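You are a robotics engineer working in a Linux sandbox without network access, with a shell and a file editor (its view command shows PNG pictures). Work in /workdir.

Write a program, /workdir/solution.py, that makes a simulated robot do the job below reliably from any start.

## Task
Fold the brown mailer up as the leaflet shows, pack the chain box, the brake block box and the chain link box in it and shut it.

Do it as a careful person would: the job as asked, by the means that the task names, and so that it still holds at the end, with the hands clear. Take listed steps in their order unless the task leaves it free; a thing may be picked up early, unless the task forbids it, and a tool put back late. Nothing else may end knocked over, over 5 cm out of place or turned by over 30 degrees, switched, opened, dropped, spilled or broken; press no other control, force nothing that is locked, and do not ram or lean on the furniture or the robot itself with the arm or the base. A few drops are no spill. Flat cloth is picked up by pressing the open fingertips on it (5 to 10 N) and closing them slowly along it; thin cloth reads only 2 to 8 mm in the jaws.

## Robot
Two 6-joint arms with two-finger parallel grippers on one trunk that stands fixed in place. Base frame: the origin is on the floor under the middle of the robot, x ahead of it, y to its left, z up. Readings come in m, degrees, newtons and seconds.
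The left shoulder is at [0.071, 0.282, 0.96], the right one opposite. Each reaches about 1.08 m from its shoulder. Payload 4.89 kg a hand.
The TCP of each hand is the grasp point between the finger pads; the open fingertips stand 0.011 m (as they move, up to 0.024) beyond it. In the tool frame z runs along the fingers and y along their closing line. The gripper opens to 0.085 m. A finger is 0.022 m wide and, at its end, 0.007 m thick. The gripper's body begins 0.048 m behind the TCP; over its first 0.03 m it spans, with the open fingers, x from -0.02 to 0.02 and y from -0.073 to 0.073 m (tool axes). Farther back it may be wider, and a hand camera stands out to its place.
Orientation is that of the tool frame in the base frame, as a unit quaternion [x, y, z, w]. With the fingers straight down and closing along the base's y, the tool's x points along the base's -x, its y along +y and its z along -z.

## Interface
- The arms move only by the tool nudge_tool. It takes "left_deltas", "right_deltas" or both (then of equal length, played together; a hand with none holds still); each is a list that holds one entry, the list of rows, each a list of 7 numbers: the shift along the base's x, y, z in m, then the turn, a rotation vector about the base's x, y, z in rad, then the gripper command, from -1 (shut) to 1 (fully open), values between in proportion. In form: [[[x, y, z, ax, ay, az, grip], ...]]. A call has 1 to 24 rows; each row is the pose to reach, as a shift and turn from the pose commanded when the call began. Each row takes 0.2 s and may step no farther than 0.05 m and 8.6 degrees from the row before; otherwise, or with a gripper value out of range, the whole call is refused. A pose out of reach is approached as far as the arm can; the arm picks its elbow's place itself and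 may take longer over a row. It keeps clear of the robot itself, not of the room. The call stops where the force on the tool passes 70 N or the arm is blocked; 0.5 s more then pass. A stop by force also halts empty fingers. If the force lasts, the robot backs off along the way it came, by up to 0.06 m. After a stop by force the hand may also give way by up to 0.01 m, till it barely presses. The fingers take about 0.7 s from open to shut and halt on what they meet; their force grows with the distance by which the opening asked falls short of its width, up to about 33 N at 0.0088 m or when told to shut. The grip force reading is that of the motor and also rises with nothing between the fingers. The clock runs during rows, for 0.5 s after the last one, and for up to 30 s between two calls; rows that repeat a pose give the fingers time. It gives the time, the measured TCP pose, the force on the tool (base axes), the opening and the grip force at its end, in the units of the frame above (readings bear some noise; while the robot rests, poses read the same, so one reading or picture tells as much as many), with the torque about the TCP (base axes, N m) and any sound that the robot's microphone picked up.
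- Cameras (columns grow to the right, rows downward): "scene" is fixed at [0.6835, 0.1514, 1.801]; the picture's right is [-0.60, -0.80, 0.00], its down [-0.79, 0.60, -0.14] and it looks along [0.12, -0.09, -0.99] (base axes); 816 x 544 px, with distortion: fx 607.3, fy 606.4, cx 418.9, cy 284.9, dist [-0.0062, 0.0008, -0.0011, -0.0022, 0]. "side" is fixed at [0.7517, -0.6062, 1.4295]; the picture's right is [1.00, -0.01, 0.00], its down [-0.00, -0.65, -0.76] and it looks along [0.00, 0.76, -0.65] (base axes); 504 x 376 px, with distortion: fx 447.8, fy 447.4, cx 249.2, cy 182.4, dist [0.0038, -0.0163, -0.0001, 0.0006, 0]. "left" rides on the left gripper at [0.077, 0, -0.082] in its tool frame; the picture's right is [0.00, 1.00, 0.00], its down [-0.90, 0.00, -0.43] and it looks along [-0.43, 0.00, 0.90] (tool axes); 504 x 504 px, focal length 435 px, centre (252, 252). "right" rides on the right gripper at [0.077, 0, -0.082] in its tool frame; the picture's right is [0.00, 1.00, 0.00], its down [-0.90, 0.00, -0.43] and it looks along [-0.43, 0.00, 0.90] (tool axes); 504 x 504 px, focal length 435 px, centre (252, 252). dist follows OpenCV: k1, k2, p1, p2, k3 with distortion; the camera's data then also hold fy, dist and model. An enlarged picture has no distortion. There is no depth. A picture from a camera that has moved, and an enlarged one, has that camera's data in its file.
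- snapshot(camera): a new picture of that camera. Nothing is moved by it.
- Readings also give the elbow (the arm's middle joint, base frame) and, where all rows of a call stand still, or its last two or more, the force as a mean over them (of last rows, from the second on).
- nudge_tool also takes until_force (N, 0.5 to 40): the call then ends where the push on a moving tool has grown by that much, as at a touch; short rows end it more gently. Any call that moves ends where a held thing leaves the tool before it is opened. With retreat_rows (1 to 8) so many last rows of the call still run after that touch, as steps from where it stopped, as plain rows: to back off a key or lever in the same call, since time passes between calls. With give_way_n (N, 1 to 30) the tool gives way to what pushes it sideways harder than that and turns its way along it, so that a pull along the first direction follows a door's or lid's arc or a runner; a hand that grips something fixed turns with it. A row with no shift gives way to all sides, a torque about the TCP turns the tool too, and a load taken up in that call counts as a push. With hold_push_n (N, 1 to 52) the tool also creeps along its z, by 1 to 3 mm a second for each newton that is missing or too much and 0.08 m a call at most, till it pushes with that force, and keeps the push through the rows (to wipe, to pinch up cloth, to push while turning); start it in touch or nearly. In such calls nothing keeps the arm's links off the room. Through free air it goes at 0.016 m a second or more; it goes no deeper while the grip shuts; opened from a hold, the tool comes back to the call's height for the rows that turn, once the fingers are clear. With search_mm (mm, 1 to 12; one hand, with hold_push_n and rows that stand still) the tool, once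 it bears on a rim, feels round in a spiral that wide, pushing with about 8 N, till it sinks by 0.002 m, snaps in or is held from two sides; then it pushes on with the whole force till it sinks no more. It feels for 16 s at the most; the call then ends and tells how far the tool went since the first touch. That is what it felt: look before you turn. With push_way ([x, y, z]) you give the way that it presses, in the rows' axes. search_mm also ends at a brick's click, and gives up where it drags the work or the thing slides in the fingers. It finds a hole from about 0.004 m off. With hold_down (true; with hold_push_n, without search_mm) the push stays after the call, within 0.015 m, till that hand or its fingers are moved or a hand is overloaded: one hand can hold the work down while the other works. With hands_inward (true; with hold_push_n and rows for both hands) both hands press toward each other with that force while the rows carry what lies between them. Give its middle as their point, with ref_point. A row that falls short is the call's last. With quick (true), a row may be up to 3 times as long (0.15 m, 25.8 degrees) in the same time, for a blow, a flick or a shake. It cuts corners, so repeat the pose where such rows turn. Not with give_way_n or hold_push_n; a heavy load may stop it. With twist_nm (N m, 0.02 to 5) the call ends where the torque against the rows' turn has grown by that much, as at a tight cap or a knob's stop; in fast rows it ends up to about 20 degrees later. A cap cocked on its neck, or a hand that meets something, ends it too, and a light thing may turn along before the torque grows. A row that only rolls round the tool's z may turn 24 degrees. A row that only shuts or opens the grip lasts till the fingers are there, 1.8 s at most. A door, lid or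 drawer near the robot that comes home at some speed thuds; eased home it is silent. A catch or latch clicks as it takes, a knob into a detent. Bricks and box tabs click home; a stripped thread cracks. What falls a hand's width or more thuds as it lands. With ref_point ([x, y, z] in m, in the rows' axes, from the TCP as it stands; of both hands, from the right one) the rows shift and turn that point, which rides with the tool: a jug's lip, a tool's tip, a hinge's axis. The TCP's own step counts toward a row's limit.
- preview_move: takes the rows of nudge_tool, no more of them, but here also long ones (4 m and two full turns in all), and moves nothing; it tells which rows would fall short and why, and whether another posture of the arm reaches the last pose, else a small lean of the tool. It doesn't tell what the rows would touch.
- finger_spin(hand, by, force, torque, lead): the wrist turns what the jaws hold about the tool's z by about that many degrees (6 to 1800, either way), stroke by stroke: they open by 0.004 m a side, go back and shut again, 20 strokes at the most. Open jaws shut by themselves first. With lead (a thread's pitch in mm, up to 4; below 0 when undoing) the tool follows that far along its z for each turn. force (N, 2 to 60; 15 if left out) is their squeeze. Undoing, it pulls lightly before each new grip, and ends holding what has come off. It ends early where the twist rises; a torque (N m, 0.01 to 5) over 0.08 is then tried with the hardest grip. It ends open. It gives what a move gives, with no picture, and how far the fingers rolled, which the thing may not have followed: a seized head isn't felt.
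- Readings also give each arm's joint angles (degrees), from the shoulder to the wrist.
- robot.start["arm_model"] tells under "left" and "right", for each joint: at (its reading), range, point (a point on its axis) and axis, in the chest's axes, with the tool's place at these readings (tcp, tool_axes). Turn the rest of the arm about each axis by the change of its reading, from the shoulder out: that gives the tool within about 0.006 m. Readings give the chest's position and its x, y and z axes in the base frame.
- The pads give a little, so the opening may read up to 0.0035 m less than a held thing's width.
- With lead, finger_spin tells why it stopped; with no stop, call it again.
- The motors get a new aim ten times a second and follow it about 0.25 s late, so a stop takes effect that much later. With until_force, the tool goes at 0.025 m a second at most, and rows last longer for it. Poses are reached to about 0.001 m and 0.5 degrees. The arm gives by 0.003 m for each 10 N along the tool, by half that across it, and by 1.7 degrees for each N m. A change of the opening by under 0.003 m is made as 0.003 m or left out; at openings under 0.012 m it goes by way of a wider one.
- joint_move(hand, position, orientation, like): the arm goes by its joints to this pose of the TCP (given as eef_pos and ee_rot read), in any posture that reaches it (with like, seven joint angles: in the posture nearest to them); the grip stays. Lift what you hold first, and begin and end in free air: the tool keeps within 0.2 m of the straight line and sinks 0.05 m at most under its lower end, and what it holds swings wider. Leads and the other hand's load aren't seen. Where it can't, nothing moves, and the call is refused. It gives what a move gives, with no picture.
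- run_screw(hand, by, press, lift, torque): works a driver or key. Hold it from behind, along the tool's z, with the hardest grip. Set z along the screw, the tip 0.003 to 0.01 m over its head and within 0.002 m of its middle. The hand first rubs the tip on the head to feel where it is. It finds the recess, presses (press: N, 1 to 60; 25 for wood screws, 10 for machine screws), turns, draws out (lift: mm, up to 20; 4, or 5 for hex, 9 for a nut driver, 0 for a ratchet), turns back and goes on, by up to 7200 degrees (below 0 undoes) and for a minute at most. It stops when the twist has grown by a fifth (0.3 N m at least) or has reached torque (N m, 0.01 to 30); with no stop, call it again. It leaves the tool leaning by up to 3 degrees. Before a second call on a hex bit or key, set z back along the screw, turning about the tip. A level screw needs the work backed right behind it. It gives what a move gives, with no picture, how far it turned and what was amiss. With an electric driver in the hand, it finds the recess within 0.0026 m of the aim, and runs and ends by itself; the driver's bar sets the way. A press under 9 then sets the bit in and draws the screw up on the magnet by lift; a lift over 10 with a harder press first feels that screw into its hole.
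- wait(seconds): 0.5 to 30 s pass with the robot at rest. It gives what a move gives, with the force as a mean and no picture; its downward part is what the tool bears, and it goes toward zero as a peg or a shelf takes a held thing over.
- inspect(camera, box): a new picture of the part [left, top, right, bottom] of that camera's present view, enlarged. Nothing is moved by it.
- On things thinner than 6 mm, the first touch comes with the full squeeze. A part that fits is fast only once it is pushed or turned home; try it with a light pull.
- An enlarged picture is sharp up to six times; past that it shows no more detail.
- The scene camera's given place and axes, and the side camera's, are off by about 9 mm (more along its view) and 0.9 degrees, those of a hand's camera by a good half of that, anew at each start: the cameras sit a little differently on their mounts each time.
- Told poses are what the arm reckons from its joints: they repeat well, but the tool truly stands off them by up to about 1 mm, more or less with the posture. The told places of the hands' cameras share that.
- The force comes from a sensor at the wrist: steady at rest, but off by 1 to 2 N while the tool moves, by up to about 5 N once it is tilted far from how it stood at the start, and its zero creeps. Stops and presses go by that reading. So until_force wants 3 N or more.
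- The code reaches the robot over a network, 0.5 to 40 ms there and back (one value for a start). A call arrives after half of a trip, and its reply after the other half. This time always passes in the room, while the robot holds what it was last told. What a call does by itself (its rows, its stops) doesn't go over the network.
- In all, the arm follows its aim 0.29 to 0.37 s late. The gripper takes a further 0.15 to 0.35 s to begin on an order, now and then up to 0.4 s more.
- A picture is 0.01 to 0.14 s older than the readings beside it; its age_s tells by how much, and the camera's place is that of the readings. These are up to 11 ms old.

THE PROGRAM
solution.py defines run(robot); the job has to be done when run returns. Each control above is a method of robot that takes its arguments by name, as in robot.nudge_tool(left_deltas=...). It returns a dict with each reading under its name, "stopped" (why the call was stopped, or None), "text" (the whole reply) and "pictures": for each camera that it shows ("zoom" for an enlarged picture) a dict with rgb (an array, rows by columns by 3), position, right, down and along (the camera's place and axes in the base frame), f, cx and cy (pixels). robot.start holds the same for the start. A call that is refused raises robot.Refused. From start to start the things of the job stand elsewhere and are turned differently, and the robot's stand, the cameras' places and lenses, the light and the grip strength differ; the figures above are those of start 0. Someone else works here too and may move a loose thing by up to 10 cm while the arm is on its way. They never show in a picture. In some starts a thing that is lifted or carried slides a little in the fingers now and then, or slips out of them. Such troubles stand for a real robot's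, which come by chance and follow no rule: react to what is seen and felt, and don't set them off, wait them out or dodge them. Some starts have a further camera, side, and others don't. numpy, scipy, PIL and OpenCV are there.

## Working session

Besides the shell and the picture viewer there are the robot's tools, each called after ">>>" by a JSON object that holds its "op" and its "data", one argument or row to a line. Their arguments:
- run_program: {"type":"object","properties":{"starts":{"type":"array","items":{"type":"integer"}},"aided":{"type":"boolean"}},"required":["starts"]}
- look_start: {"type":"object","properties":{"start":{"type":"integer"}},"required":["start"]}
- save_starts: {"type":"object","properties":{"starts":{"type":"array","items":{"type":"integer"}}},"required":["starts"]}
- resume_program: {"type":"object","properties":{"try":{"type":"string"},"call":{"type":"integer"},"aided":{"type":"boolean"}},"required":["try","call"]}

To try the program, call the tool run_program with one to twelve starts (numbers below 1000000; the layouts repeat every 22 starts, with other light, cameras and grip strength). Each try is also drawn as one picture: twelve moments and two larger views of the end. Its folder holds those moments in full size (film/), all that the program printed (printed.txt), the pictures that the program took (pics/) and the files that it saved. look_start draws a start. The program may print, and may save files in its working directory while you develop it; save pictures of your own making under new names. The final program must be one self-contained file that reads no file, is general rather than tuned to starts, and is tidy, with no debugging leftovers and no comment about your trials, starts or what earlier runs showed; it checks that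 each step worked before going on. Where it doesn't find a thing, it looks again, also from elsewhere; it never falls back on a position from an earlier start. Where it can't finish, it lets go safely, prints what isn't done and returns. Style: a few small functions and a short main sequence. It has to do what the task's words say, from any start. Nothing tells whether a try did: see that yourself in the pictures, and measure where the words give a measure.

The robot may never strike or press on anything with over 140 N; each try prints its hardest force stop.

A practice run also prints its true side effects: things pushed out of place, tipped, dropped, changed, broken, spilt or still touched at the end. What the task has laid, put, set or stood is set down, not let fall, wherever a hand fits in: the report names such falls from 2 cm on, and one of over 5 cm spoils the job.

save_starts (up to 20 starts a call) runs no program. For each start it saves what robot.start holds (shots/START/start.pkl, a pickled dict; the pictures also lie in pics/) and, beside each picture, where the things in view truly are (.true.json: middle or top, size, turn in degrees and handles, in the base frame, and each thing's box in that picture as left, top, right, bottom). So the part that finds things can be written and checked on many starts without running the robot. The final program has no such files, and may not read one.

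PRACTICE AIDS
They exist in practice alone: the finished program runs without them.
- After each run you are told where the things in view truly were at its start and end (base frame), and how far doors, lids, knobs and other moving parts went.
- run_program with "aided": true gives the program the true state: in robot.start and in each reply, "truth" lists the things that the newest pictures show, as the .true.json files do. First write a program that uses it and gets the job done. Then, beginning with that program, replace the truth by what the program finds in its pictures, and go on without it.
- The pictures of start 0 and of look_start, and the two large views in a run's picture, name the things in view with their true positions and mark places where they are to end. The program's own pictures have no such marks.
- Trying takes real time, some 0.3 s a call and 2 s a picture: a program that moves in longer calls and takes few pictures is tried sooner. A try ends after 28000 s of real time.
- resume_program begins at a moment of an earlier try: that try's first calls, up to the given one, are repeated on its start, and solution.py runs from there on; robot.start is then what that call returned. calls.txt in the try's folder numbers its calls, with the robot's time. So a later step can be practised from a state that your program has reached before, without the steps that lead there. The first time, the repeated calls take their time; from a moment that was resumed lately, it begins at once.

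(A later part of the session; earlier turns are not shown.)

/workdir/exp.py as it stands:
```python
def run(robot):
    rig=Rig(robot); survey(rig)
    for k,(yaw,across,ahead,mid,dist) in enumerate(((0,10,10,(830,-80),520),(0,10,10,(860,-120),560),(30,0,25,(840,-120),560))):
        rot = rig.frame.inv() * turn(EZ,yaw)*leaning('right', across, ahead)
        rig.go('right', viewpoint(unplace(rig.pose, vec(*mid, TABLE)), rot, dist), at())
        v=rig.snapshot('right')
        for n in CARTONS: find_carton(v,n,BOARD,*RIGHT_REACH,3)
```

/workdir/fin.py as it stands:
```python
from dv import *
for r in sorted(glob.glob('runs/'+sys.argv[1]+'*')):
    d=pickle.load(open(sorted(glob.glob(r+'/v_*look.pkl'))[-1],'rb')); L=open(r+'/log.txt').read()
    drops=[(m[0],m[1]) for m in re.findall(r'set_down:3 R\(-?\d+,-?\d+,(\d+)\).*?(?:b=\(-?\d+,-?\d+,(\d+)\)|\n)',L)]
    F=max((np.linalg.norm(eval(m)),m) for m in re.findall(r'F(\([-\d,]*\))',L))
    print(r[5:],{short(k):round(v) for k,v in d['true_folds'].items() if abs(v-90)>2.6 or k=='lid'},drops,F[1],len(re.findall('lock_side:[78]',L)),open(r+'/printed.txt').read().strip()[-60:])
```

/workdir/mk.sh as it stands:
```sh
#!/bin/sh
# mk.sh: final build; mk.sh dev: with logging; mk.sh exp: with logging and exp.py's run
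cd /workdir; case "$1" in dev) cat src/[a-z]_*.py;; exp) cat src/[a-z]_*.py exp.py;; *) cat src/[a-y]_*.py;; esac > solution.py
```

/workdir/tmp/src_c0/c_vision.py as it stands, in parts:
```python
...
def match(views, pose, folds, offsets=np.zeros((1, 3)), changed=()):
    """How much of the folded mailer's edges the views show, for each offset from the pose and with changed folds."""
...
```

>>> {"op": "run_program", "data": {
  "starts": [124,125,126,127,128,129,130,131,132,133,134,135],
  "aided": true
}}

```text
start 124: the program ran to its end; ended at 681 s after 313 calls; force stops 0; side effects: none; picture: runs/093_start124/film.png
truly, at the start (base frame, m): brown mailer middle [0.77, 0.22, 0.741], turned -89.0 degrees; chain box middle [0.786, -0.267, 0.758], turned 173.0 degrees; brown mailer inside top [0.774, 0.22, 0.743], turned -89.0 degrees; brake block box middle [0.795, -0.179, 0.758], turned 168.0 degrees; chain link box middle [0.818, -0.097, 0.757], turned 175.0 degrees; brown mailer front wall middle [0.677, 0.218, 0.741], turned to 0.0 degrees (shut 90.0, open 0.0); brown mailer right front ear middle [0.68, 0.103, 0.741], turned to -0.0 degrees (shut 90.0, open 0.0); brown mailer left front ear middle [0.676, 0.333, 0.741], turned to -0.0 degrees (shut 90.0, open 0.0); order board middle [0.8, -0.18, 0.744], turned 171.0 degrees; brown mailer right outer wall middle [0.772, 0.09, 0.741], turned to -0.0 degrees (shut 90.0, open 0.0); brown mailer left outer wall middle [0.767, 0.35, 0.741], turned to -0.0 degrees (shut 90.0, open 0.0); brown mailer right wall top middle [0.773, 0.05, 0.741], turned to 0.0 degrees (shut 90.0, open 0.0); brown mailer left wall top middle [0.766, 0.39, 0.741], turned to 0.0 degrees (shut 90.0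, open 0.0); brown mailer right inner wall middle [0.774, 0.011, 0.741], turned to 0.0 degrees (shut 90.0, open 0.0); brown mailer left inner wall middle [0.766, 0.429, 0.741], turned to 0.0 degrees (shut 90.0, open 0.0); brown mailer back wall middle [0.863, 0.222, 0.741], turned to -0.0 degrees (shut 90.0, open 0.0)
truly, at the end (base frame, m): brown mailer middle [0.678, 0.202, 0.741], turned -90.0 degrees; chain box middle [0.678, 0.197, 0.752], turned -91.0 degrees; brown mailer inside top [0.682, 0.202, 0.743], turned -90.0 degrees; brake block box middle [0.682, 0.191, 0.77], turned 180.0 degrees; chain link box middle [0.683, 0.192, 0.787], turned 180.0 degrees; brown mailer left wall top middle [0.678, 0.293, 0.814], turned to 91.7 degrees (shut 90.0, open 0.0); brown mailer left front ear middle [0.646, 0.292, 0.777], turned to 89.5 degrees (shut 90.0, open 0.0); brown mailer left outer wall middle [0.678, 0.296, 0.778], turned to 89.6 degrees (shut 90.0, open 0.0); brown mailer left lid wing middle [0.679, 0.282, 0.787], turned to 94.6 degrees (shut 90.0, open 0.0); brown mailer left inner wall middle [0.678, 0.289, 0.778], turned to 87.7 degrees (shut 90.0, open 0.0)
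truly, parts that move: brown mailer front wall turns from 90 (shut) to 0 (open) degrees: 0 at the start, -4.5 to 138.3 on the way, 89.3 at the end; brown mailer right front ear turns from 90 (shut) to 0 (open) degrees: -0 at the start, -6.6 to 161.8 on the way, 89.5 at the end; brown mailer left front ear turns from 90 (shut) to 0 (open) degrees: -0 at the start, -6.6 to 163.4 on the way, 89.5 at the end; brown mailer right outer wall turns from 90 (shut) to 0 (open) degrees: -0 at the start, -0 to 90.4 on the way, 89.6 at the end; brown mailer left outer wall turns from 90 (shut) to 0 (open) degrees: -0 at the start, -0 to 90.4 on the way, 89.6 at the end; brown mailer right wall top turns from 90 (shut) to 0 (open) degrees: 0 at the start, -0.2 to 93.4 on the way, 89.4 at the end; brown mailer left wall top turns from 90 (shut) to 0 (open) degrees: 0 at the start, -0.1 to 94.4 on the way, 91.7 at the end; brown mailer right inner wall turns from 90 (shut) to 0 (open) degrees: 0 at the start, 0 to 150.5 on the way, 90.1 at the end
The mailer is folded, packed and shut.

start 125: the program ran to its end; ended at 700 s after 313 calls; force stops 0; side effects: none; picture: runs/093_start125/film.png
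truly, at the start (base frame, m): brown mailer middle [0.757, 0.11, 0.741], turned -81.0 degrees; chain box middle [0.899, -0.236, 0.758], turned -76.0 degrees; brown mailer inside top [0.761, 0.111, 0.743], turned -81.0 degrees; brake block box middle [0.814, -0.259, 0.758], turned -81.0 degrees; chain link box middle [0.729, -0.268, 0.757], turned -74.0 degrees; brown mailer left front ear middle [0.65, 0.21, 0.741], turned to -0.0 degrees (shut 90.0, open 0.0); brown mailer left outer wall middle [0.738, 0.239, 0.741], turned to -0.0 degrees (shut 90.0, open 0.0); brown mailer left wall top middle [0.732, 0.278, 0.741], turned to 0.0 degrees (shut 90.0, open 0.0); brown mailer left inner wall middle [0.727, 0.317, 0.741], turned to 0.0 degrees (shut 90.0, open 0.0); brown mailer front wall middle [0.666, 0.096, 0.741], turned to 0.0 degrees (shut 90.0, open 0.0); brown mailer left back ear middle [0.831, 0.238, 0.741], turned to 0.0 degrees (shut 90.0, open 0.0); brown mailer back wall middle [0.85, 0.124, 0.741], turned to -0.0 degrees (shut 90.0, open 0.0); brown mailer left lid wing middle [0.923, 0.245, 0.741], turned to 0.0 degrees (shut 90.0, open 0.0); brown mailer right front ear middle [0.684, -0.017, 0.741], turned to -0.0 degrees (shut 90.0, open 0.0); order board middle [0.813, -0.254, 0.744], turned -78.0 degrees; brown mailer right outer wall middle [0.777, -0.018, 0.741], turned to -0.0 degrees (shut 90.0, open 0.0)
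truly, at the end (base frame, m): brown mailer middle [0.672, 0.205, 0.741], turned -86.0 degrees; chain box middle [0.672, 0.197, 0.752], turned -84.0 degrees; brown mailer inside top [0.676, 0.205, 0.743], turned -86.0 degrees; brake block box middle [0.676, 0.194, 0.77], turned -176.0 degrees; chain link box middle [0.675, 0.194, 0.787], turned -176.0 degrees; brown mailer left wall top middle [0.666, 0.295, 0.814], turned to 91.5 degrees (shut 90.0, open 0.0); brown mailer left front ear middle [0.635, 0.293, 0.777], turned to 89.5 degrees (shut 90.0, open 0.0); brown mailer left outer wall middle [0.666, 0.298, 0.778], turned to 89.6 degrees (shut 90.0, open 0.0); brown mailer left lid wing middle [0.668, 0.284, 0.787], turned to 94.9 degrees (shut 90.0, open 0.0); brown mailer left inner wall middle [0.667, 0.291, 0.778], turned to 87.9 degrees (shut 90.0, open 0.0); brown mailer left back ear middle [0.697, 0.296, 0.776], turned to 89.5 degrees (shut 90.0, open 0.0)
truly, parts that move: brown mailer left front ear turns from 90 (shut) to 0 (open) degrees: -0 at the start, -3.9 to 165.4 on the way, 89.5 at the end; brown mailer left outer wall turns from 90 (shut) to 0 (open) degrees: -0 at the start, -0 to 90.4 on the way, 89.6 at the end; brown mailer left wall top turns from 90 (shut) to 0 (open) degrees: 0 at the start, -0.2 to 94.4 on the way, 91.5 at the end; brown mailer left inner wall turns from 90 (shut) to 0 (open) degrees: 0 at the start, 0 to 150.4 on the way, 87.9 at the end; brown mailer front wall turns from 90 (shut) to 0 (open) degrees: 0 at the start, -4.5 to 136.7 on the way, 89.5 at the end; brown mailer left back ear turns from 90 (shut) to 0 (open) degrees: 0 at the start, 0 to 162.6 on the way, 89.5 at the end; brown mailer back wall turns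 from 90 (shut) to 0 (open) degrees: -0 at the start, -1.5 to 130.1 on the way, 90.8 at the end; brown mailer left lid wing turns from 90 (shut) to 0 (open) degrees: 0 at the start, -0.2 to 172 on the way, 94.9 at the end
The mailer is folded, packed and shut.

start 126: the program ran to its end; ended at 674 s after 310 calls; force stops 0; side effects: none; picture: runs/093_start126/film.png
truly, at the start (base frame, m): brown mailer middle [0.792, 0.215, 0.741], turned -79.0 degrees; chain box middle [0.753, -0.108, 0.758], turned 14.0 degrees; brown mailer inside top [0.795, 0.216, 0.743], turned -79.0 degrees; brake block box middle [0.776, -0.193, 0.758], turned 9.0 degrees; chain link box middle [0.784, -0.278, 0.757], turned 16.0 degrees; brown mailer left front ear middle [0.68, 0.311, 0.741], turned to -0.0 degrees (shut 90.0, open 0.0); brown mailer front wall middle [0.7, 0.198, 0.741], turned to 0.0 degrees (shut 90.0, open 0.0); brown mailer left outer wall middle [0.768, 0.343, 0.741], turned to -0.0 degrees (shut 90.0, open 0.0); brown mailer left wall top middle [0.76, 0.382, 0.741], turned to 0.0 degrees (shut 90.0, open 0.0); brown mailer left inner wall middle [0.753, 0.421, 0.741], turned to 0.0 degrees (shut 90.0, open 0.0); order board middle [0.771, -0.194, 0.744], turned 12.0 degrees; brown mailer right front ear middle [0.723, 0.085, 0.741], turned to -0.0 degrees (shut 90.0, open 0.0); brown mailer left back ear middle [0.86, 0.345, 0.741], turned to 0.0 degrees (shut 90.0, open 0.0); brown mailer back wall middle [0.883, 0.232, 0.741], turned to -0.0 degrees (shut 90.0, open 0.0); brown mailer right outer wall middle [0.815, 0.087, 0.741], turned to -0.0 degrees (shut 90.0, open 0.0); brown mailer right wall top middle [0.823, 0.048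, 0.741], turned to 0.0 degrees (shut 90.0, open 0.0)
truly, at the end (base frame, m): brown mailer middle [0.72, 0.154, 0.741], turned -89.0 degrees; chain box middle [0.719, 0.149, 0.752], turned 91.0 degrees; brown mailer inside top [0.724, 0.154, 0.743], turned -89.0 degrees; brake block box middle [0.725, 0.144, 0.77], turned 0.0 degrees; chain link box middle [0.723, 0.144, 0.787], turned 1.0 degrees
truly, parts that move: brown mailer left front ear turns from 90 (shut) to 0 (open) degrees: -0 at the start, -5.3 to 164.1 on the way, 89.5 at the end; brown mailer front wall turns from 90 (shut) to 0 (open) degrees: 0 at the start, -4.3 to 137.6 on the way, 89.6 at the end; brown mailer left outer wall turns from 90 (shut) to 0 (open) degrees: -0 at the start, -0 to 90.4 on the way, 89.6 at the end; brown mailer left wall top turns from 90 (shut) to 0 (open) degrees: 0 at the start, -0.2 to 94.5 on the way, 91.8 at the end; brown mailer left inner wall turns from 90 (shut) to 0 (open) degrees: 0 at the start, 0 to 149.1 on the way, 87.6 at the end; brown mailer right front ear turns from 90 (shut) to 0 (open) degrees: -0 at the start, -5.3 to 164.4 on the way, 89.5 at the end; brown mailer left back ear turns from 90 (shut) to 0 (open) degrees: 0 at the start, 0 to 162.4 on the way, 89.5 at the end; brown mailer back wall turns from 90 (shut) to 0 (open) degrees: -0 at the start, -1.1 to 130.6 on the way, 90.7 at the end
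The mailer is folded, packed and shut.

start 127: the program ran to its end; ended at 687 s after 311 calls; force stops 0; side effects: none; picture: runs/093_start127/film.png
truly, at the start (base frame, m): brown mailer middle [0.748, 0.27, 0.741], turned -97.0 degrees; chain box middle [0.705, -0.097, 0.758], turned 91.0 degrees; brown mailer inside top [0.752, 0.27, 0.743], turned -97.0 degrees; brake block box middle [0.793, -0.093, 0.758], turned 86.0 degrees; chain link box middle [0.878, -0.103, 0.757], turned 93.0 degrees; brown mailer left front ear middle [0.672, 0.397, 0.741], turned to -0.0 degrees (shut 90.0, open 0.0); brown mailer front wall middle [0.656, 0.282, 0.741], turned to 0.0 degrees (shut 90.0, open 0.0); order board middle [0.793, -0.098, 0.744], turned 89.0 degrees; brown mailer left outer wall middle [0.765, 0.399, 0.741], turned to -0.0 degrees (shut 90.0, open 0.0); brown mailer left wall top middle [0.77, 0.439, 0.741], turned to 0.0 degrees (shut 90.0, open 0.0); brown mailer left inner wall middle [0.775, 0.478, 0.741], turned to 0.0 degrees (shut 90.0, open 0.0); brown mailer right front ear middle [0.643, 0.168, 0.741], turned to -0.0 degrees (shut 90.0, open 0.0); brown mailer right inner wall middle [0.721, 0.063, 0.741], turned to 0.0 degrees (shut 90.0, open 0.0); brown mailer right wall top middle [0.726, 0.102, 0.741], turned to 0.0 degrees (shut 90.0, open 0.0); brown mailer left back ear middle [0.854, 0.373, 0.741], turned to 0.0 degrees (shut 90.0, open 0.0); brown mailer right outer wall middle [0.732, 0.142, 0.741], turned to -0.0 degrees (shut 90.0, open 0.0)
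truly, at the end (base frame, m): brown mailer middle [0.672, 0.203, 0.741], turned -90.0 degrees; chain box middle [0.67, 0.192, 0.752], turned 88.0 degrees; brown mailer inside top [0.676, 0.203, 0.743], turned -90.0 degrees; brake block box middle [0.673, 0.192, 0.77], turned 0.0 degrees; chain link box middle [0.673, 0.193, 0.787], turned 1.0 degrees; brown mailer left wall top middle [0.672, 0.293, 0.814], turned to 91.8 degrees (shut 90.0, open 0.0); brown mailer left front ear middle [0.64, 0.293, 0.777], turned to 89.5 degrees (shut 90.0, open 0.0); brown mailer left outer wall middle [0.672, 0.296, 0.778], turned to 89.6 degrees (shut 90.0, open 0.0); brown mailer left lid wing middle [0.673, 0.282, 0.787], turned to 95.1 degrees (shut 90.0, open 0.0); brown mailer left inner wall middle [0.672, 0.289, 0.778], turned to 87.7 degrees (shut 90.0, open 0.0); brown mailer left back ear middle [0.703, 0.293, 0.776], turned to 89.5 degrees (shut 90.0, open 0.0)
truly, parts that move: brown mailer left front ear turns from 90 (shut) to 0 (open) degrees: -0 at the start, -9 to 165.2 on the way, 89.5 at the end; brown mailer front wall turns from 90 (shut) to 0 (open) degrees: 0 at the start, -4 to 139.5 on the way, 89.4 at the end; brown mailer left outer wall turns from 90 (shut) to 0 (open) degrees: -0 at the start, -0 to 90.4 on the way, 89.6 at the end; brown mailer left wall top turns from 90 (shut) to 0 (open) degrees: 0 at the start, -0.3 to 94.8 on the way, 91.8 at the end; brown mailer left inner wall turns from 90 (shut) to 0 (open) degrees: 0 at the start, 0 to 150.7 on the way, 87.7 at the end; brown mailer right front ear turns from 90 (shut) to 0 (open) degrees: -0 at the start, -9 to 164.8 on the way, 89.5 at the end; brown mailer right inner wall turns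 from 90 (shut) to 0 (open) degrees: 0 at the start, 0 to 148.7 on the way, 90 at the end; brown mailer right wall top turns from 90 (shut) to 0 (open) degrees: 0 at the start, -0.2 to 94.7 on the way, 89.4 at the end
The mailer is folded, packed and shut.

start 128: the program ran to its end; ended at 706 s after 310 calls; force stops 0; side effects: none; picture: runs/093_start128/film.png
truly, at the start (base frame, m): brown mailer middle [0.738, 0.224, 0.741], turned -100.0 degrees; chain box middle [0.912, -0.013, 0.758], turned 4.0 degrees; brown mailer inside top [0.742, 0.224, 0.743], turned -100.0 degrees; brake block box middle [0.921, -0.101, 0.758], turned -1.0 degrees; chain link box middle [0.916, -0.186, 0.757], turned 6.0 degrees; brown mailer left front ear middle [0.668, 0.354, 0.741], turned to -0.0 degrees (shut 90.0, open 0.0); brown mailer front wall middle [0.647, 0.24, 0.741], turned to 0.0 degrees (shut 90.0, open 0.0); brown mailer left outer wall middle [0.761, 0.352, 0.741], turned to -0.0 degrees (shut 90.0, open 0.0); brown mailer right front ear middle [0.628, 0.127, 0.741], turned to -0.0 degrees (shut 90.0, open 0.0); brown mailer left wall top middle [0.768, 0.392, 0.741], turned to 0.0 degrees (shut 90.0, open 0.0); brown mailer right inner wall middle [0.702, 0.018, 0.741], turned to 0.0 degrees (shut 90.0, open 0.0); brown mailer left inner wall middle [0.775, 0.43, 0.741], turned to 0.0 degrees (shut 90.0, open 0.0); brown mailer right wall top middle [0.709, 0.057, 0.741], turned to 0.0 degrees (shut 90.0, open 0.0); brown mailer right outer wall middle [0.716, 0.096, 0.741], turned to -0.0 degrees (shut 90.0, open 0.0); brown mailer left back ear middle [0.849, 0.322, 0.741], turned to 0.0 degrees (shut 90.0, open 0.0);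 brown mailer back wall middle [0.83, 0.208, 0.741], turned to -0.0 degrees (shut 90.0, open 0.0)
truly, at the end (base frame, m): brown mailer middle [0.671, 0.202, 0.741], turned -89.0 degrees; chain box middle [0.671, 0.197, 0.752], turned 92.0 degrees; brown mailer inside top [0.675, 0.202, 0.743], turned -89.0 degrees; brake block box middle [0.678, 0.191, 0.77], turned 1.0 degrees; chain link box middle [0.675, 0.192, 0.787], turned 0.0 degrees; brown mailer left wall top middle [0.67, 0.292, 0.814], turned to 91.6 degrees (shut 90.0, open 0.0); brown mailer left front ear middle [0.638, 0.292, 0.777], turned to 89.5 degrees (shut 90.0, open 0.0); brown mailer left outer wall middle [0.67, 0.296, 0.778], turned to 89.6 degrees (shut 90.0, open 0.0); brown mailer left lid wing middle [0.671, 0.282, 0.788], turned to 95.0 degrees (shut 90.0, open 0.0); brown mailer left inner wall middle [0.67, 0.288, 0.778], turned to 87.8 degrees (shut 90.0, open 0.0); brown mailer left back ear middle [0.7, 0.293, 0.776], turned to 89.5 degrees (shut 90.0, open 0.0)
truly, parts that move: brown mailer left front ear turns from 90 (shut) to 0 (open) degrees: -0 at the start, -5.7 to 164.2 on the way, 89.5 at the end; brown mailer front wall turns from 90 (shut) to 0 (open) degrees: 0 at the start, -4.4 to 137.8 on the way, 89.5 at the end; brown mailer left outer wall turns from 90 (shut) to 0 (open) degrees: -0 at the start, -0 to 90.4 on the way, 89.6 at the end; brown mailer right front ear turns from 90 (shut) to 0 (open) degrees: -0 at the start, -5.7 to 162.6 on the way, 89.5 at the end; brown mailer left wall top turns from 90 (shut) to 0 (open) degrees: 0 at the start, -0.3 to 94.4 on the way, 91.6 at the end; brown mailer right inner wall turns from 90 (shut) to 0 (open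) degrees: 0 at the start, 0 to 150.1 on the way, 89.6 at the end; brown mailer left inner wall turns from 90 (shut) to 0 (open) degrees: 0 at the start, 0 to 150.5 on the way, 87.8 at the end; brown mailer right wall top turns from 90 (shut) to 0 (open) degrees: 0 at the start, -0.3 to 94 on the way, 89.9 at the end
The mailer is folded, packed and shut.

start 129: the program ran to its end; ended at 729 s after 332 calls; force stops 0; side effects: none; picture: runs/093_start129/film.png
truly, at the start (base frame, m): brown mailer middle [0.722, 0.28, 0.741], turned -75.0 degrees; chain box middle [0.785, -0.078, 0.758], turned 100.0 degrees; brown mailer inside top [0.726, 0.281, 0.743], turned -75.0 degrees; brake block box middle [0.871, -0.062, 0.758], turned 95.0 degrees; chain link box middle [0.957, -0.059, 0.757], turned 102.0 degrees; brown mailer left front ear middle [0.604, 0.367, 0.741], turned to -0.0 degrees (shut 90.0, open 0.0); brown mailer front wall middle [0.632, 0.256, 0.741], turned to 0.0 degrees (shut 90.0, open 0.0); brown mailer left outer wall middle [0.688, 0.405, 0.741], turned to -0.0 degrees (shut 90.0, open 0.0); brown mailer left wall top middle [0.678, 0.444, 0.741], turned to 0.0 degrees (shut 90.0, open 0.0); brown mailer left inner wall middle [0.668, 0.482, 0.741], turned to 0.0 degrees (shut 90.0, open 0.0); brown mailer right front ear middle [0.663, 0.145, 0.741], turned to -0.0 degrees (shut 90.0, open 0.0); brown mailer left back ear middle [0.781, 0.414, 0.741], turned to 0.0 degrees (shut 90.0, open 0.0); brown mailer back wall middle [0.812, 0.304, 0.741], turned to -0.0 degrees (shut 90.0, open 0.0); brown mailer right outer wall middle [0.755, 0.154, 0.741], turned to -0.0 degrees (shut 90.0, open 0.0); brown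 mailer right wall top middle [0.765, 0.115, 0.741], turned to 0.0 degrees (shut 90.0, open 0.0); brown mailer right back ear middle [0.84, 0.192, 0.741], turned to 0.0 degrees (shut 90.0, open 0.0)
truly, at the end (base frame, m): brown mailer middle [0.681, 0.195, 0.741], turned -90.0 degrees; chain box middle [0.681, 0.187, 0.752], turned 91.0 degrees; brake block box middle [0.686, 0.185, 0.77], turned 1.0 degrees; chain link box middle [0.677, 0.184, 0.787], turned 0.0 degrees; brown mailer left wall top middle [0.68, 0.285, 0.814], turned to 91.6 degrees (shut 90.0, open 0.0); brown mailer left front ear middle [0.648, 0.284, 0.777], turned to 89.5 degrees (shut 90.0, open 0.0); brown mailer left outer wall middle [0.68, 0.288, 0.778], turned to 89.6 degrees (shut 90.0, open 0.0); brown mailer left lid wing middle [0.682, 0.275, 0.786], turned to 93.9 degrees (shut 90.0, open 0.0); brown mailer left inner wall middle [0.68, 0.281, 0.778], turned to 87.8 degrees (shut 90.0, open 0.0)
truly, parts that move: brown mailer left front ear turns from 90 (shut) to 0 (open) degrees: -0 at the start, -5.8 to 163.4 on the way, 89.5 at the end; brown mailer front wall turns from 90 (shut) to 0 (open) degrees: 0 at the start, -4.9 to 137.9 on the way, 89.3 at the end; brown mailer left outer wall turns from 90 (shut) to 0 (open) degrees: -0 at the start, -0 to 90.4 on the way, 89.6 at the end; brown mailer left wall top turns from 90 (shut) to 0 (open) degrees: 0 at the start, -0.3 to 94.7 on the way, 91.6 at the end; brown mailer left inner wall turns from 90 (shut) to 0 (open) degrees: 0 at the start, 0 to 150.2 on the way, 87.8 at the end; brown mailer right front ear turns from 90 (shut) to 0 (open) degrees: -0 at the start, -5.8 to 162.5 on the way, 89.5 at the end; brown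 mailer left back ear turns from 90 (shut) to 0 (open) degrees: 0 at the start, 0 to 164.9 on the way, 89.5 at the end; brown mailer back wall turns from 90 (shut) to 0 (open) degrees: -0 at the start, -1.7 to 130.1 on the way, 91 at the end
Looking again: the carton is not in the fingers.
The mailer is folded, packed and shut.

start 130: the program ran to its end; ended at 687 s after 312 calls; force stops 0; side effects: none; picture: runs/093_start130/film.png
truly, at the start (base frame, m): brown mailer middle [0.756, 0.227, 0.741], turned -110.0 degrees; chain box middle [0.932, -0.122, 0.758], turned -98.0 degrees; brown mailer inside top [0.76, 0.226, 0.743], turned -110.0 degrees; brake block box middle [0.844, -0.113, 0.758], turned -103.0 degrees; chain link box middle [0.762, -0.09, 0.757], turned -96.0 degrees; brown mailer front wall middle [0.669, 0.259, 0.741], turned to -0.0 degrees (shut 90.0, open 0.0); brown mailer right front ear middle [0.63, 0.151, 0.741], turned to -0.0 degrees (shut 90.0, open 0.0); brown mailer left front ear middle [0.71, 0.367, 0.741], turned to -0.0 degrees (shut 90.0, open 0.0); brown mailer right outer wall middle [0.711, 0.105, 0.741], turned to -0.0 degrees (shut 90.0, open 0.0); brown mailer right wall top middle [0.697, 0.068, 0.741], turned to 0.0 degrees (shut 90.0, open 0.0); brown mailer left outer wall middle [0.801, 0.349, 0.741], turned to -0.0 degrees (shut 90.0, open 0.0); brown mailer right inner wall middle [0.683, 0.031, 0.741], turned to 0.0 degrees (shut 90.0, open 0.0); brown mailer left wall top middle [0.815, 0.386, 0.741], turned to 0.0 degrees (shut 90.0, open 0.0); brown mailer back wall middle [0.843, 0.195, 0.741], turned to -0.0 degrees (shut 90.0, open 0.0); brown mailer right back ear middle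 [0.802, 0.087, 0.741], turned to 0.0 degrees (shut 90.0, open 0.0); brown mailer left inner wall middle [0.829, 0.423, 0.741], turned to 0.0 degrees (shut 90.0, open 0.0)
truly, at the end (base frame, m): brown mailer middle [0.724, 0.15, 0.741], turned -90.0 degrees; chain box middle [0.723, 0.143, 0.752], turned -90.0 degrees; brown mailer inside top [0.728, 0.15, 0.743], turned -90.0 degrees; brake block box middle [0.726, 0.14, 0.77], turned -180.0 degrees; chain link box middle [0.728, 0.139, 0.787], turned 180.0 degrees
truly, parts that move: brown mailer front wall turns from 90 (shut) to 0 (open) degrees: -0 at the start, -3.9 to 137.6 on the way, 89.5 at the end; brown mailer right front ear turns from 90 (shut) to 0 (open) degrees: -0 at the start, -5.3 to 163.9 on the way, 89.5 at the end; brown mailer left front ear turns from 90 (shut) to 0 (open) degrees: -0 at the start, -5.3 to 162.3 on the way, 89.5 at the end; brown mailer right outer wall turns from 90 (shut) to 0 (open) degrees: -0 at the start, -0 to 90.4 on the way, 89.6 at the end; brown mailer right wall top turns from 90 (shut) to 0 (open) degrees: 0 at the start, -0.1 to 93.6 on the way, 89.8 at the end; brown mailer left outer wall turns from 90 (shut) to 0 (open) degrees: -0 at the start, -0 to 90.4 on the way, 89.6 at the end; brown mailer right inner wall turns from 90 (shut) to 0 (open) degrees: 0 at the start, 0 to 147.3 on the way, 89.6 at the end; brown mailer left wall top turns from 90 (shut) to 0 (open) degrees: 0 at the start, -0.2 to 94.6 on the way, 91.3 at the end
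The mailer is folded, packed and shut.

start 131: the program ran to its end; ended at 687 s after 314 calls; force stops 0; side effects: none; picture: runs/093_start131/film.png
truly, at the start (base frame, m): brown mailer middle [0.733, 0.255, 0.741], turned -79.0 degrees; chain box middle [0.702, -0.131, 0.758], turned 55.0 degrees; brown mailer inside top [0.737, 0.256, 0.743], turned -79.0 degrees; brake block box middle [0.775, -0.181, 0.758], turned 50.0 degrees; chain link box middle [0.837, -0.239, 0.757], turned 57.0 degrees; brown mailer left front ear middle [0.62, 0.35, 0.741], turned to -0.0 degrees (shut 90.0, open 0.0); brown mailer front wall middle [0.642, 0.237, 0.741], turned to 0.0 degrees (shut 90.0, open 0.0); brown mailer left outer wall middle [0.707, 0.383, 0.741], turned to -0.0 degrees (shut 90.0, open 0.0); brown mailer left wall top middle [0.699, 0.422, 0.741], turned to 0.0 degrees (shut 90.0, open 0.0); brown mailer left inner wall middle [0.692, 0.46, 0.741], turned to 0.0 degrees (shut 90.0, open 0.0); order board middle [0.772, -0.185, 0.744], turned 53.0 degrees; brown mailer right front ear middle [0.666, 0.124, 0.741], turned to -0.0 degrees (shut 90.0, open 0.0); brown mailer left back ear middle [0.8, 0.386, 0.741], turned to 0.0 degrees (shut 90.0, open 0.0); brown mailer back wall middle [0.824, 0.274, 0.741], turned to -0.0 degrees (shut 90.0, open 0.0); brown mailer right outer wall middle [0.759, 0.128, 0.741], turned to -0.0 degrees (shut 90.0, open 0.0); brown mailer right wall top middle [0.767, 0.089, 0.741], turned to 0.0 degrees (shut 90.0, open 0.0)
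truly, at the end (base frame, m): brown mailer middle [0.669, 0.208, 0.741], turned -87.0 degrees; brown mailer inside top [0.673, 0.208, 0.743], turned -87.0 degrees; brake block box middle [0.672, 0.197, 0.77], turned 3.0 degrees; chain link box middle [0.671, 0.196, 0.787], turned 3.0 degrees; brown mailer left wall top middle [0.665, 0.298, 0.814], turned to 91.5 degrees (shut 90.0, open 0.0); brown mailer left front ear middle [0.633, 0.296, 0.777], turned to 89.5 degrees (shut 90.0, open 0.0); brown mailer left outer wall middle [0.665, 0.301, 0.778], turned to 89.6 degrees (shut 90.0, open 0.0); brown mailer left lid wing middle [0.667, 0.287, 0.786], turned to 95.2 degrees (shut 90.0, open 0.0); brown mailer left inner wall middle [0.665, 0.294, 0.778], turned to 88.0 degrees (shut 90.0, open 0.0); brown mailer left back ear middle [0.696, 0.299, 0.776], turned to 89.5 degrees (shut 90.0, open 0.0)
truly, parts that move: brown mailer left front ear turns from 90 (shut) to 0 (open) degrees: -0 at the start, -6.2 to 165.9 on the way, 89.5 at the end; brown mailer front wall turns from 90 (shut) to 0 (open) degrees: 0 at the start, -4.6 to 138.1 on the way, 89.6 at the end; brown mailer left outer wall turns from 90 (shut) to 0 (open) degrees: -0 at the start, -0 to 90.4 on the way, 89.6 at the end; brown mailer left wall top turns from 90 (shut) to 0 (open) degrees: 0 at the start, -0.3 to 95 on the way, 91.5 at the end; brown mailer left inner wall turns from 90 (shut) to 0 (open) degrees: 0 at the start, 0 to 150.4 on the way, 88 at the end; brown mailer right front ear turns from 90 (shut) to 0 (open) degrees: -0 at the start, -6.2 to 163.4 on the way, 89.5 at the end; brown mailer left back ear turns from 90 (shut) to 0 (open) degrees: 0 at the start, 0 to 163.5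 on the way, 89.5 at the end; brown mailer back wall turns from 90 (shut) to 0 (open) degrees: -0 at the start, -1.6 to 130.1 on the way, 90.8 at the end
The mailer is folded, packed and shut.

start 132: the program ran to its end; ended at 689 s after 310 calls; force stops 0; side effects: none; picture: runs/093_start132/film.png
truly, at the start (base frame, m): brown mailer middle [0.781, 0.225, 0.741], turned -74.0 degrees; chain box middle [0.736, -0.157, 0.758], turned 105.0 degrees; brown mailer inside top [0.785, 0.226, 0.743], turned -74.0 degrees; brake block box middle [0.82, -0.133, 0.758], turned 100.0 degrees; chain link box middle [0.905, -0.123, 0.757], turned 107.0 degrees; brown mailer left front ear middle [0.662, 0.311, 0.741], turned to -0.0 degrees (shut 90.0, open 0.0); brown mailer front wall middle [0.692, 0.2, 0.741], turned to 0.0 degrees (shut 90.0, open 0.0); brown mailer left outer wall middle [0.745, 0.35, 0.741], turned to -0.0 degrees (shut 90.0, open 0.0); brown mailer left wall top middle [0.734, 0.389, 0.741], turned to 0.0 degrees (shut 90.0, open 0.0); brown mailer left inner wall middle [0.724, 0.426, 0.741], turned to 0.0 degrees (shut 90.0, open 0.0); brown mailer left back ear middle [0.838, 0.361, 0.741], turned to 0.0 degrees (shut 90.0, open 0.0); brown mailer right front ear middle [0.725, 0.089, 0.741], turned to -0.0 degrees (shut 90.0, open 0.0); order board middle [0.821, -0.138, 0.744], turned 103.0 degrees; brown mailer back wall middle [0.871, 0.251, 0.741], turned to -0.0 degrees (shut 90.0, open 0.0); brown mailer right outer wall middle [0.817, 0.1, 0.741], turned to -0.0 degrees (shut 90.0, open 0.0); brown mailer right wall top middle [0.828, 0.062, 0.741], turned to 0.0 degrees (shut 90.0, open 0.0)
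truly, at the end (base frame, m): brown mailer middle [0.679, 0.201, 0.741], turned -89.0 degrees; chain box middle [0.678, 0.193, 0.752], turned 91.0 degrees; brown mailer inside top [0.683, 0.201, 0.743], turned -89.0 degrees; brake block box middle [0.681, 0.189, 0.77], turned 0.0 degrees; chain link box middle [0.68, 0.189, 0.787], turned 0.0 degrees; brown mailer left wall top middle [0.678, 0.291, 0.814], turned to 91.2 degrees (shut 90.0, open 0.0); brown mailer left front ear middle [0.646, 0.291, 0.777], turned to 89.5 degrees (shut 90.0, open 0.0); brown mailer left outer wall middle [0.678, 0.295, 0.778], turned to 89.6 degrees (shut 90.0, open 0.0); brown mailer left lid wing middle [0.68, 0.281, 0.786], turned to 94.7 degrees (shut 90.0, open 0.0); brown mailer left inner wall middle [0.678, 0.288, 0.778], turned to 88.2 degrees (shut 90.0, open 0.0)
truly, parts that move: brown mailer left front ear turns from 90 (shut) to 0 (open) degrees: -0 at the start, -5 to 163.2 on the way, 89.5 at the end; brown mailer front wall turns from 90 (shut) to 0 (open) degrees: 0 at the start, -4 to 137.4 on the way, 89.5 at the end; brown mailer left outer wall turns from 90 (shut) to 0 (open) degrees: -0 at the start, -0 to 90.4 on the way, 89.6 at the end; brown mailer left wall top turns from 90 (shut) to 0 (open) degrees: 0 at the start, -0.1 to 94.6 on the way, 91.2 at the end; brown mailer left inner wall turns from 90 (shut) to 0 (open) degrees: 0 at the start, 0 to 149.4 on the way, 88.2 at the end; brown mailer left back ear turns from 90 (shut) to 0 (open) degrees: 0 at the start, 0 to 163.9 on the way, 89.5 at the end; brown mailer right front ear turns from 90 (shut) to 0 (open) degrees: -0 at the start, -5 to 164.5 on the way, 89.5 at the end; brown mailer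 back wall turns from 90 (shut) to 0 (open) degrees: -0 at the start, -0.8 to 130.3 on the way, 90.8 at the end
The mailer is folded, packed and shut.

start 133: the program ran to its end; ended at 702 s after 310 calls; force stops 0; side effects: none; picture: runs/093_start133/film.png
truly, at the start (base frame, m): brown mailer middle [0.771, 0.308, 0.741], turned -102.0 degrees; chain box middle [0.929, -0.073, 0.758], turned -86.0 degrees; brown mailer inside top [0.775, 0.307, 0.743], turned -102.0 degrees; brake block box middle [0.841, -0.081, 0.758], turned -91.0 degrees; chain link box middle [0.756, -0.076, 0.757], turned -84.0 degrees; brown mailer front wall middle [0.68, 0.327, 0.741], turned to -0.0 degrees (shut 90.0, open 0.0); brown mailer left front ear middle [0.705, 0.44, 0.741], turned to -0.0 degrees (shut 90.0, open 0.0); brown mailer right front ear middle [0.658, 0.214, 0.741], turned to -0.0 degrees (shut 90.0, open 0.0); brown mailer left outer wall middle [0.798, 0.435, 0.741], turned to -0.0 degrees (shut 90.0, open 0.0); brown mailer right outer wall middle [0.744, 0.181, 0.741], turned to -0.0 degrees (shut 90.0, open 0.0); brown mailer back wall middle [0.862, 0.289, 0.741], turned to -0.0 degrees (shut 90.0, open 0.0); brown mailer left wall top middle [0.806, 0.474, 0.741], turned to 0.0 degrees (shut 90.0, open 0.0); brown mailer right wall top middle [0.736, 0.142, 0.741], turned to 0.0 degrees (shut 90.0, open 0.0); brown mailer left back ear middle [0.884, 0.402, 0.741], turned to 0.0 degrees (shut 90.0, open 0.0); brown mailer right back ear middle [0.837, 0.176, 0.741], turned to 0.0 degrees (shut 90.0, open 0.0); brown mailer left inner wall middle [0.814, 0.512, 0.741], turned to 0.0 degrees (shut 90.0, open 0.0)
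truly, at the end (base frame, m): brown mailer middle [0.717, 0.155, 0.741], turned -89.0 degrees; chain box middle [0.715, 0.148, 0.752], turned -89.0 degrees; brown mailer inside top [0.721, 0.155, 0.743], turned -89.0 degrees; brake block box middle [0.719, 0.145, 0.77], turned -179.0 degrees; chain link box middle [0.719, 0.145, 0.787], turned -180.0 degrees
truly, parts that move: brown mailer front wall turns from 90 (shut) to 0 (open) degrees: -0 at the start, -4.1 to 138.1 on the way, 89.6 at the end; brown mailer left front ear turns from 90 (shut) to 0 (open) degrees: -0 at the start, -6.2 to 164.5 on the way, 89.5 at the end; brown mailer right front ear turns from 90 (shut) to 0 (open) degrees: -0 at the start, -6.2 to 165.7 on the way, 89.5 at the end; brown mailer left outer wall turns from 90 (shut) to 0 (open) degrees: -0 at the start, -0 to 90.4 on the way, 89.6 at the end; brown mailer right outer wall turns from 90 (shut) to 0 (open) degrees: -0 at the start, -0.1 to 90.4 on the way, 89.6 at the end; brown mailer back wall turns from 90 (shut) to 0 (open) degrees: -0 at the start, -1.2 to 130.1 on the way, 90.7 at the end; brown mailer left wall top turns from 90 (shut) to 0 (open) degrees: 0 at the start, -0.1 to 94.7 on the way, 91.7 at the end; brown mailer right wall top turns from 90 (shut) to 0 (open) degrees: 0 at the start, -0.2 to 93.8 on the way, 88.9 at the end
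The mailer is folded, packed and shut.

start 134: the program ran to its end; ended at 692 s after 311 calls; force stops 0; side effects: none; picture: runs/093_start134/film.png
truly, at the start (base frame, m): brown mailer middle [0.763, 0.29, 0.741], turned -73.0 degrees; chain box middle [0.699, -0.152, 0.758], turned 83.0 degrees; brown mailer inside top [0.767, 0.291, 0.743], turned -73.0 degrees; brake block box middle [0.786, -0.162, 0.758], turned 78.0 degrees; chain link box middle [0.869, -0.184, 0.757], turned 85.0 degrees; brown mailer front wall middle [0.675, 0.262, 0.741], turned to 0.0 degrees (shut 90.0, open 0.0); brown mailer left front ear middle [0.642, 0.373, 0.741], turned to -0.0 degrees (shut 90.0, open 0.0); brown mailer right front ear middle [0.709, 0.153, 0.741], turned to -0.0 degrees (shut 90.0, open 0.0); brown mailer left outer wall middle [0.725, 0.414, 0.741], turned to -0.0 degrees (shut 90.0, open 0.0); brown mailer right outer wall middle [0.801, 0.165, 0.741], turned to -0.0 degrees (shut 90.0, open 0.0); brown mailer left wall top middle [0.714, 0.452, 0.741], turned to 0.0 degrees (shut 90.0, open 0.0); brown mailer back wall middle [0.852, 0.317, 0.741], turned to -0.0 degrees (shut 90.0, open 0.0); brown mailer right wall top middle [0.813, 0.127, 0.741], turned to 0.0 degrees (shut 90.0, open 0.0); order board middle [0.786, -0.167, 0.744], turned 81.0 degrees; brown mailer left back ear middle [0.817, 0.426, 0.741], turned to 0.0 degrees (shut 90.0, open 0.0); brown mailer left inner wall middle [0.702, 0.489, 0.741], turned to 0.0 degrees (shut 90.0, open 0.0)
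truly, at the end (base frame, m): brown mailer middle [0.674, 0.206, 0.741], turned -88.0 degrees; chain box middle [0.675, 0.199, 0.752], turned 92.0 degrees; brown mailer inside top [0.678, 0.206, 0.743], turned -88.0 degrees; brake block box middle [0.678, 0.197, 0.77], turned 2.0 degrees; chain link box middle [0.676, 0.196, 0.787], turned 3.0 degrees; brown mailer left wall top middle [0.671, 0.296, 0.814], turned to 91.7 degrees (shut 90.0, open 0.0); brown mailer left front ear middle [0.639, 0.295, 0.777], turned to 89.5 degrees (shut 90.0, open 0.0); brown mailer left outer wall middle [0.671, 0.299, 0.778], turned to 89.6 degrees (shut 90.0, open 0.0); brown mailer left lid wing middle [0.673, 0.286, 0.786], turned to 95.1 degrees (shut 90.0, open 0.0); brown mailer left inner wall middle [0.671, 0.292, 0.778], turned to 87.8 degrees (shut 90.0, open 0.0); brown mailer left back ear middle [0.701, 0.297, 0.776], turned to 89.5 degrees (shut 90.0, open 0.0)
truly, parts that move: brown mailer front wall turns from 90 (shut) to 0 (open) degrees: 0 at the start, -4.5 to 137.7 on the way, 89.4 at the end; brown mailer left front ear turns from 90 (shut) to 0 (open) degrees: -0 at the start, -5.5 to 165.2 on the way, 89.5 at the end; brown mailer right front ear turns from 90 (shut) to 0 (open) degrees: -0 at the start, -5.5 to 164.2 on the way, 89.5 at the end; brown mailer left outer wall turns from 90 (shut) to 0 (open) degrees: -0 at the start, -0 to 90.5 on the way, 89.6 at the end; brown mailer right outer wall turns from 90 (shut) to 0 (open) degrees: -0 at the start, -0.1 to 90.4 on the way, 89.6 at the end; brown mailer left wall top turns from 90 (shut) to 0 (open) degrees: 0 at the start, -0.2 to 94.9 on the way, 91.7 at the end; brown mailer back wall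 turns from 90 (shut) to 0 (open) degrees: -0 at the start, -1.4 to 130.2 on the way, 90.9 at the end; brown mailer right wall top turns from 90 (shut) to 0 (open) degrees: 0 at the start, -0.2 to 94 on the way, 90.3 at the end
The mailer is folded, packed and shut.

start 135: the program ran to its end; ended at 691 s after 319 calls; force stops 0; side effects: none; picture: runs/093_start135/film.png
truly, at the start (base frame, m): brown mailer middle [0.758, 0.265, 0.741], turned -106.0 degrees; chain box middle [0.761, -0.231, 0.758], turned -159.0 degrees; brown mailer inside top [0.762, 0.263, 0.743], turned -106.0 degrees; brake block box middle [0.728, -0.149, 0.758], turned -164.0 degrees; chain link box middle [0.709, -0.066, 0.757], turned -157.0 degrees; brown mailer front wall middle [0.669, 0.29, 0.741], turned to 0.0 degrees (shut 90.0, open 0.0); brown mailer right front ear middle [0.638, 0.18, 0.741], turned to -0.0 degrees (shut 90.0, open 0.0); brown mailer left front ear middle [0.702, 0.401, 0.741], turned to -0.0 degrees (shut 90.0, open 0.0); order board middle [0.733, -0.147, 0.744], turned -161.0 degrees; brown mailer right outer wall middle [0.722, 0.14, 0.741], turned to -0.0 degrees (shut 90.0, open 0.0); brown mailer right wall top middle [0.711, 0.101, 0.741], turned to 0.0 degrees (shut 90.0, open 0.0); brown mailer left outer wall middle [0.795, 0.389, 0.741], turned to -0.0 degrees (shut 90.0, open 0.0); brown mailer right inner wall middle [0.7, 0.064, 0.741], turned to 0.0 degrees (shut 90.0, open 0.0); brown mailer left wall top middle [0.806, 0.428, 0.741], turned to 0.0 degrees (shut 90.0, open 0.0); brown mailer back wall middle [0.848, 0.239, 0.741], turned to -0.0 degrees (shut 90.0, open 0.0); brown mailer left inner wall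 middle [0.817, 0.465, 0.741], turned to 0.0 degrees (shut 90.0, open 0.0)
truly, at the end (base frame, m): brown mailer middle [0.677, 0.2, 0.741], turned -89.0 degrees; chain box middle [0.676, 0.192, 0.752], turned -90.0 degrees; brown mailer inside top [0.681, 0.2, 0.743], turned -89.0 degrees; brake block box middle [0.681, 0.19, 0.77], turned -179.0 degrees; chain link box middle [0.68, 0.188, 0.787], turned -178.0 degrees; brown mailer left wall top middle [0.675, 0.29, 0.814], turned to 91.8 degrees (shut 90.0, open 0.0); brown mailer left front ear middle [0.644, 0.29, 0.777], turned to 89.5 degrees (shut 90.0, open 0.0); brown mailer left outer wall middle [0.675, 0.294, 0.778], turned to 89.6 degrees (shut 90.0, open 0.0); brown mailer left lid wing middle [0.677, 0.28, 0.787], turned to 94.9 degrees (shut 90.0, open 0.0); brown mailer left inner wall middle [0.675, 0.287, 0.778], turned to 87.6 degrees (shut 90.0, open 0.0)
truly, parts that move: brown mailer front wall turns from 90 (shut) to 0 (open) degrees: 0 at the start, -4 to 138.4 on the way, 89.5 at the end; brown mailer right front ear turns from 90 (shut) to 0 (open) degrees: -0 at the start, -6.8 to 163.7 on the way, 89.5 at the end; brown mailer left front ear turns from 90 (shut) to 0 (open) degrees: -0 at the start, -6.8 to 163.3 on the way, 89.5 at the end; brown mailer right outer wall turns from 90 (shut) to 0 (open) degrees: -0 at the start, -0 to 90.4 on the way, 89.6 at the end; brown mailer right wall top turns from 90 (shut) to 0 (open) degrees: 0 at the start, -0.2 to 93.5 on the way, 89.4 at the end; brown mailer left outer wall turns from 90 (shut) to 0 (open) degrees: -0 at the start, -0 to 90.4 on the way, 89.6 at the end; brown mailer right inner wall turns from 90 (shut) to 0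 (open) degrees: 0 at the start, 0 to 149.2 on the way, 90 at the end; brown mailer left wall top turns from 90 (shut) to 0 (open) degrees: 0 at the start, -0.2 to 94.7 on the way, 91.8 at the end
The mailer is folded, packed and shut.
```

```bash
cd /workdir && python3 fin.py 093
```

```text
093_start124 {'lw': 95, 'l': 90, 'rw': 95} [('27', '26'), ('23', '30'), ('41', '48')] (-9,4,50) 0 The mailer is folded, packed and shut.
093_start125 {'lw': 95, 'l': 90, 'rw': 95} [('27', '28'), ('22', '30'), ('40', '48')] (-8,-8,49) 0 The mailer is folded, packed and shut.
093_start126 {'lw': 94, 'l': 89, 'rw': 94} [('28', '28'), ('23', '30'), ('41', '48')] (-8,-11,49) 0 The mailer is folded, packed and shut.
093_start127 {'lw': 95, 'l': 90, 'rw': 94} [('29', '30'), ('23', '30'), ('40', '48')] (-7,-6,48) 0 The mailer is folded, packed and shut.
093_start128 {'lw': 95, 'l': 89, 'rw': 95} [('27', '26'), ('23', '31'), ('41', '48')] (-6,-9,50) 0 The mailer is folded, packed and shut.
093_start129 {'lw': 94, 'l': 90, 'rw': 93} [('28', '28'), ('21', '34'), ('41', '48')] (-13,3,51) 0 s not in the fingers.
The mailer is folded, packed and shut.
093_start130 {'lw': 94, 'l': 90, 'rw': 94} [('26', '27'), ('23', '30'), ('40', '47')] (-3,-7,50) 0 The mailer is folded, packed and shut.
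093_start131 {'lw': 95, 'l': 90, 'rw': 94} [('27', '29'), ('21', '30'), ('39', '48')] (-9,0,50) 0 The mailer is folded, packed and shut.
093_start132 {'lw': 95, 'l': 90, 'rw': 94} [('28', '27'), ('23', '30'), ('40', '48')] (-6,3,47) 0 The mailer is folded, packed and shut.
093_start133 {'lw': 94, 'l': 89, 'rw': 94} [('29', '28'), ('23', '30'), ('41', '47')] (-9,2,48) 0 The mailer is folded, packed and shut.
093_start134 {'lw': 95, 'l': 90, 'rw': 95} [('27', '28'), ('22', '30'), ('40', '47')] (-9,0,48) 0 The mailer is folded, packed and shut.
093_start135 {'lw': 95, 'l': 90, 'rw': 95} [('28', '28'), ('23', '30'), ('40', '48')] (-8,-6,50) 0 The mailer is folded, packed and shut.
```

```bash
cd /workdir && cp -r src tmp/src_c && cat > outl.py <<'E'
"outl.py GLOB...: steps whose force, box offset or fold angles stand out from the median over runs"
import sys,glob,re,collections,numpy as np
D=collections.defaultdict(dict)
for g in sys.argv[1:]:
  for r in sorted(glob.glob(f'runs/{g}*/log.txt')):
    seen=collections.Counter(); st={}; last=None
    for l in open(r):
        m=re.match(r'(\d+) (\w+:\d+)',l)
        if not m: continue
        st.update({k:float(v) for k,v in re.findall(r' ([a-z]+)=(-?\d+)(?= |$)',l)})
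        M=re.search(r'M=(-?\d+),(-?\d+),(-?\d+)(?:t(\d+))?',l)
        if M: st.update(Mx=2*int(M[1]),My=2*int(M[2]),Ma=2*int(M[3]),Mt=2*int(M[4] or 0))
        if re.match('look|park|survey|search|close_in|spot|pick|lay_|leave|set_down|shove|slide_b|place_b|workp',m[2]) or 'held thing' in l: continue
        if m[2]!=last: seen[m[2]]+=1
        last=m[2]
        F=re.search(r'F\((.*?)\)',l); v=dict(st,F=np.linalg.norm(eval(F[1])) if F else 0)
        for k,x in v.items(): D[m[2],seen[m[2]],k][r[14:-8]+'@'+m[1]]=x
out=collections.defaultdict(list)
for (s,i,k),v in D.items():
    v={a.split('@')[0]:(a,x) for a,x in v.items()}
    med=np.median([x for _,x in v.values()])
    for run,(a,x) in v.items():
        if abs(x-med)>8: out[run,s.split(':')[0],k].append((abs(x-med),f'{a} {s}#{i} {k}={x/(2 if k[0]=="M" else 1):.0f} (med {med/(2 if k[0]=="M" else 1):.0f})'))
for d,t in sorted((max(v) for v in out.values()),reverse=True)[:25]: print(t)
E
python3 outl.py 093; grep -h '^  fit' runs/093_*/log.txt | sort | head -8; grep -h '^  fit' runs/093_*/log.txt | grep ' \(l\|bw\|fw\)[+-]\([6-9]\|[0-9][0-9]\)\|\[' ; grep -h -A1 'shut_lid:31' runs/093_*/log.txt | grep -o 'M=[^ ]*' | tr '\n' ' '; for d in runs/093_*; do grep '^  fit' $d/log.txt | tail -1; done | tr '\n' ';'
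```

```text
132@162 lock_side:3#1 rwt=88 (med 69)
132@162 lock_side:3#1 riw=92 (med 111)
133@162 lock_side:3#1 rwt=87 (med 69)
133@162 lock_side:3#1 riw=93 (med 111)
133@187 roll_side:13#2 lwt=33 (med 50)
126@162 lock_side:3#1 rwt=86 (med 69)
126@162 lock_side:3#1 riw=94 (med 111)
131@194 lock_side:3#2 lwt=61 (med 76)
129@191 lock_side:3#2 lwt=61 (med 76)
125@193 lock_side:3#2 lwt=61 (med 76)
129@191 lock_side:3#2 liw=119 (med 104)
135@196 lock_side:3#2 lwt=62 (med 76)
135@196 lock_side:3#2 liw=118 (med 104)
131@194 lock_side:3#2 liw=118 (med 104)
125@193 lock_side:3#2 liw=118 (med 104)
132@187 roll_side:13#2 lwt=38 (med 50)
133@191 lock_side:3#2 lwt=88 (med 76)
133@191 lock_side:3#2 liw=93 (med 104)
130@192 lock_side:3#2 liw=93 (med 104)
130@192 lock_side:3#2 lwt=87 (med 76)
124@193 lock_side:3#2 lwt=86 (med 76)
124@193 lock_side:3#2 liw=95 (med 104)
130@188 roll_side:13#2 lwt=42 (med 50)
  fit 0.24
  fit 0.25
  fit 0.26
  fit 0.27
  fit 0.27
  fit 0.27
  fit 0.28
  fit 0.28
  fit 0.40 [2.4 0.4 0.7]
  fit 0.46 [0.3 2.3 0.3]
  fit 0.40 [ 2.2 -0.8 -0.2]
  fit 0.44 [ 2.2 -0.3 -0.2]
  fit 0.45 [ 2.2 -0.3 -0.2]
  fit 0.45 [ 2.2 -0.3 -0.2]
  fit 0.36 [ 2.1 -0.7 -0.2]
  fit 0.39 [ 2.1 -0.6  0.4]
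  fit 0.42 [ 2.1 -0.1 -0.4]
  fit 0.53 tf-4;  fit 0.44 tf-5;  fit 0.48 tf-5;  fit 0.53 l+4;  fit 0.52 tf-5;  fit 0.50 tf-4;  fit 0.48 tf-5;  fit 0.43;  fit 0.51 tf-4;  fit 0.51 tf-4;  fit 0.50;  fit 0.47 tf-4;
```

```bash
cd /workdir && sh mk.sh && cp solution.py tmp/final_c.py && awk 'length>120' solution.py | wc -l && python3 -m py_compile solution.py && grep -n 'truth\|open(\|pickle' solution.py
```

```text
0
```

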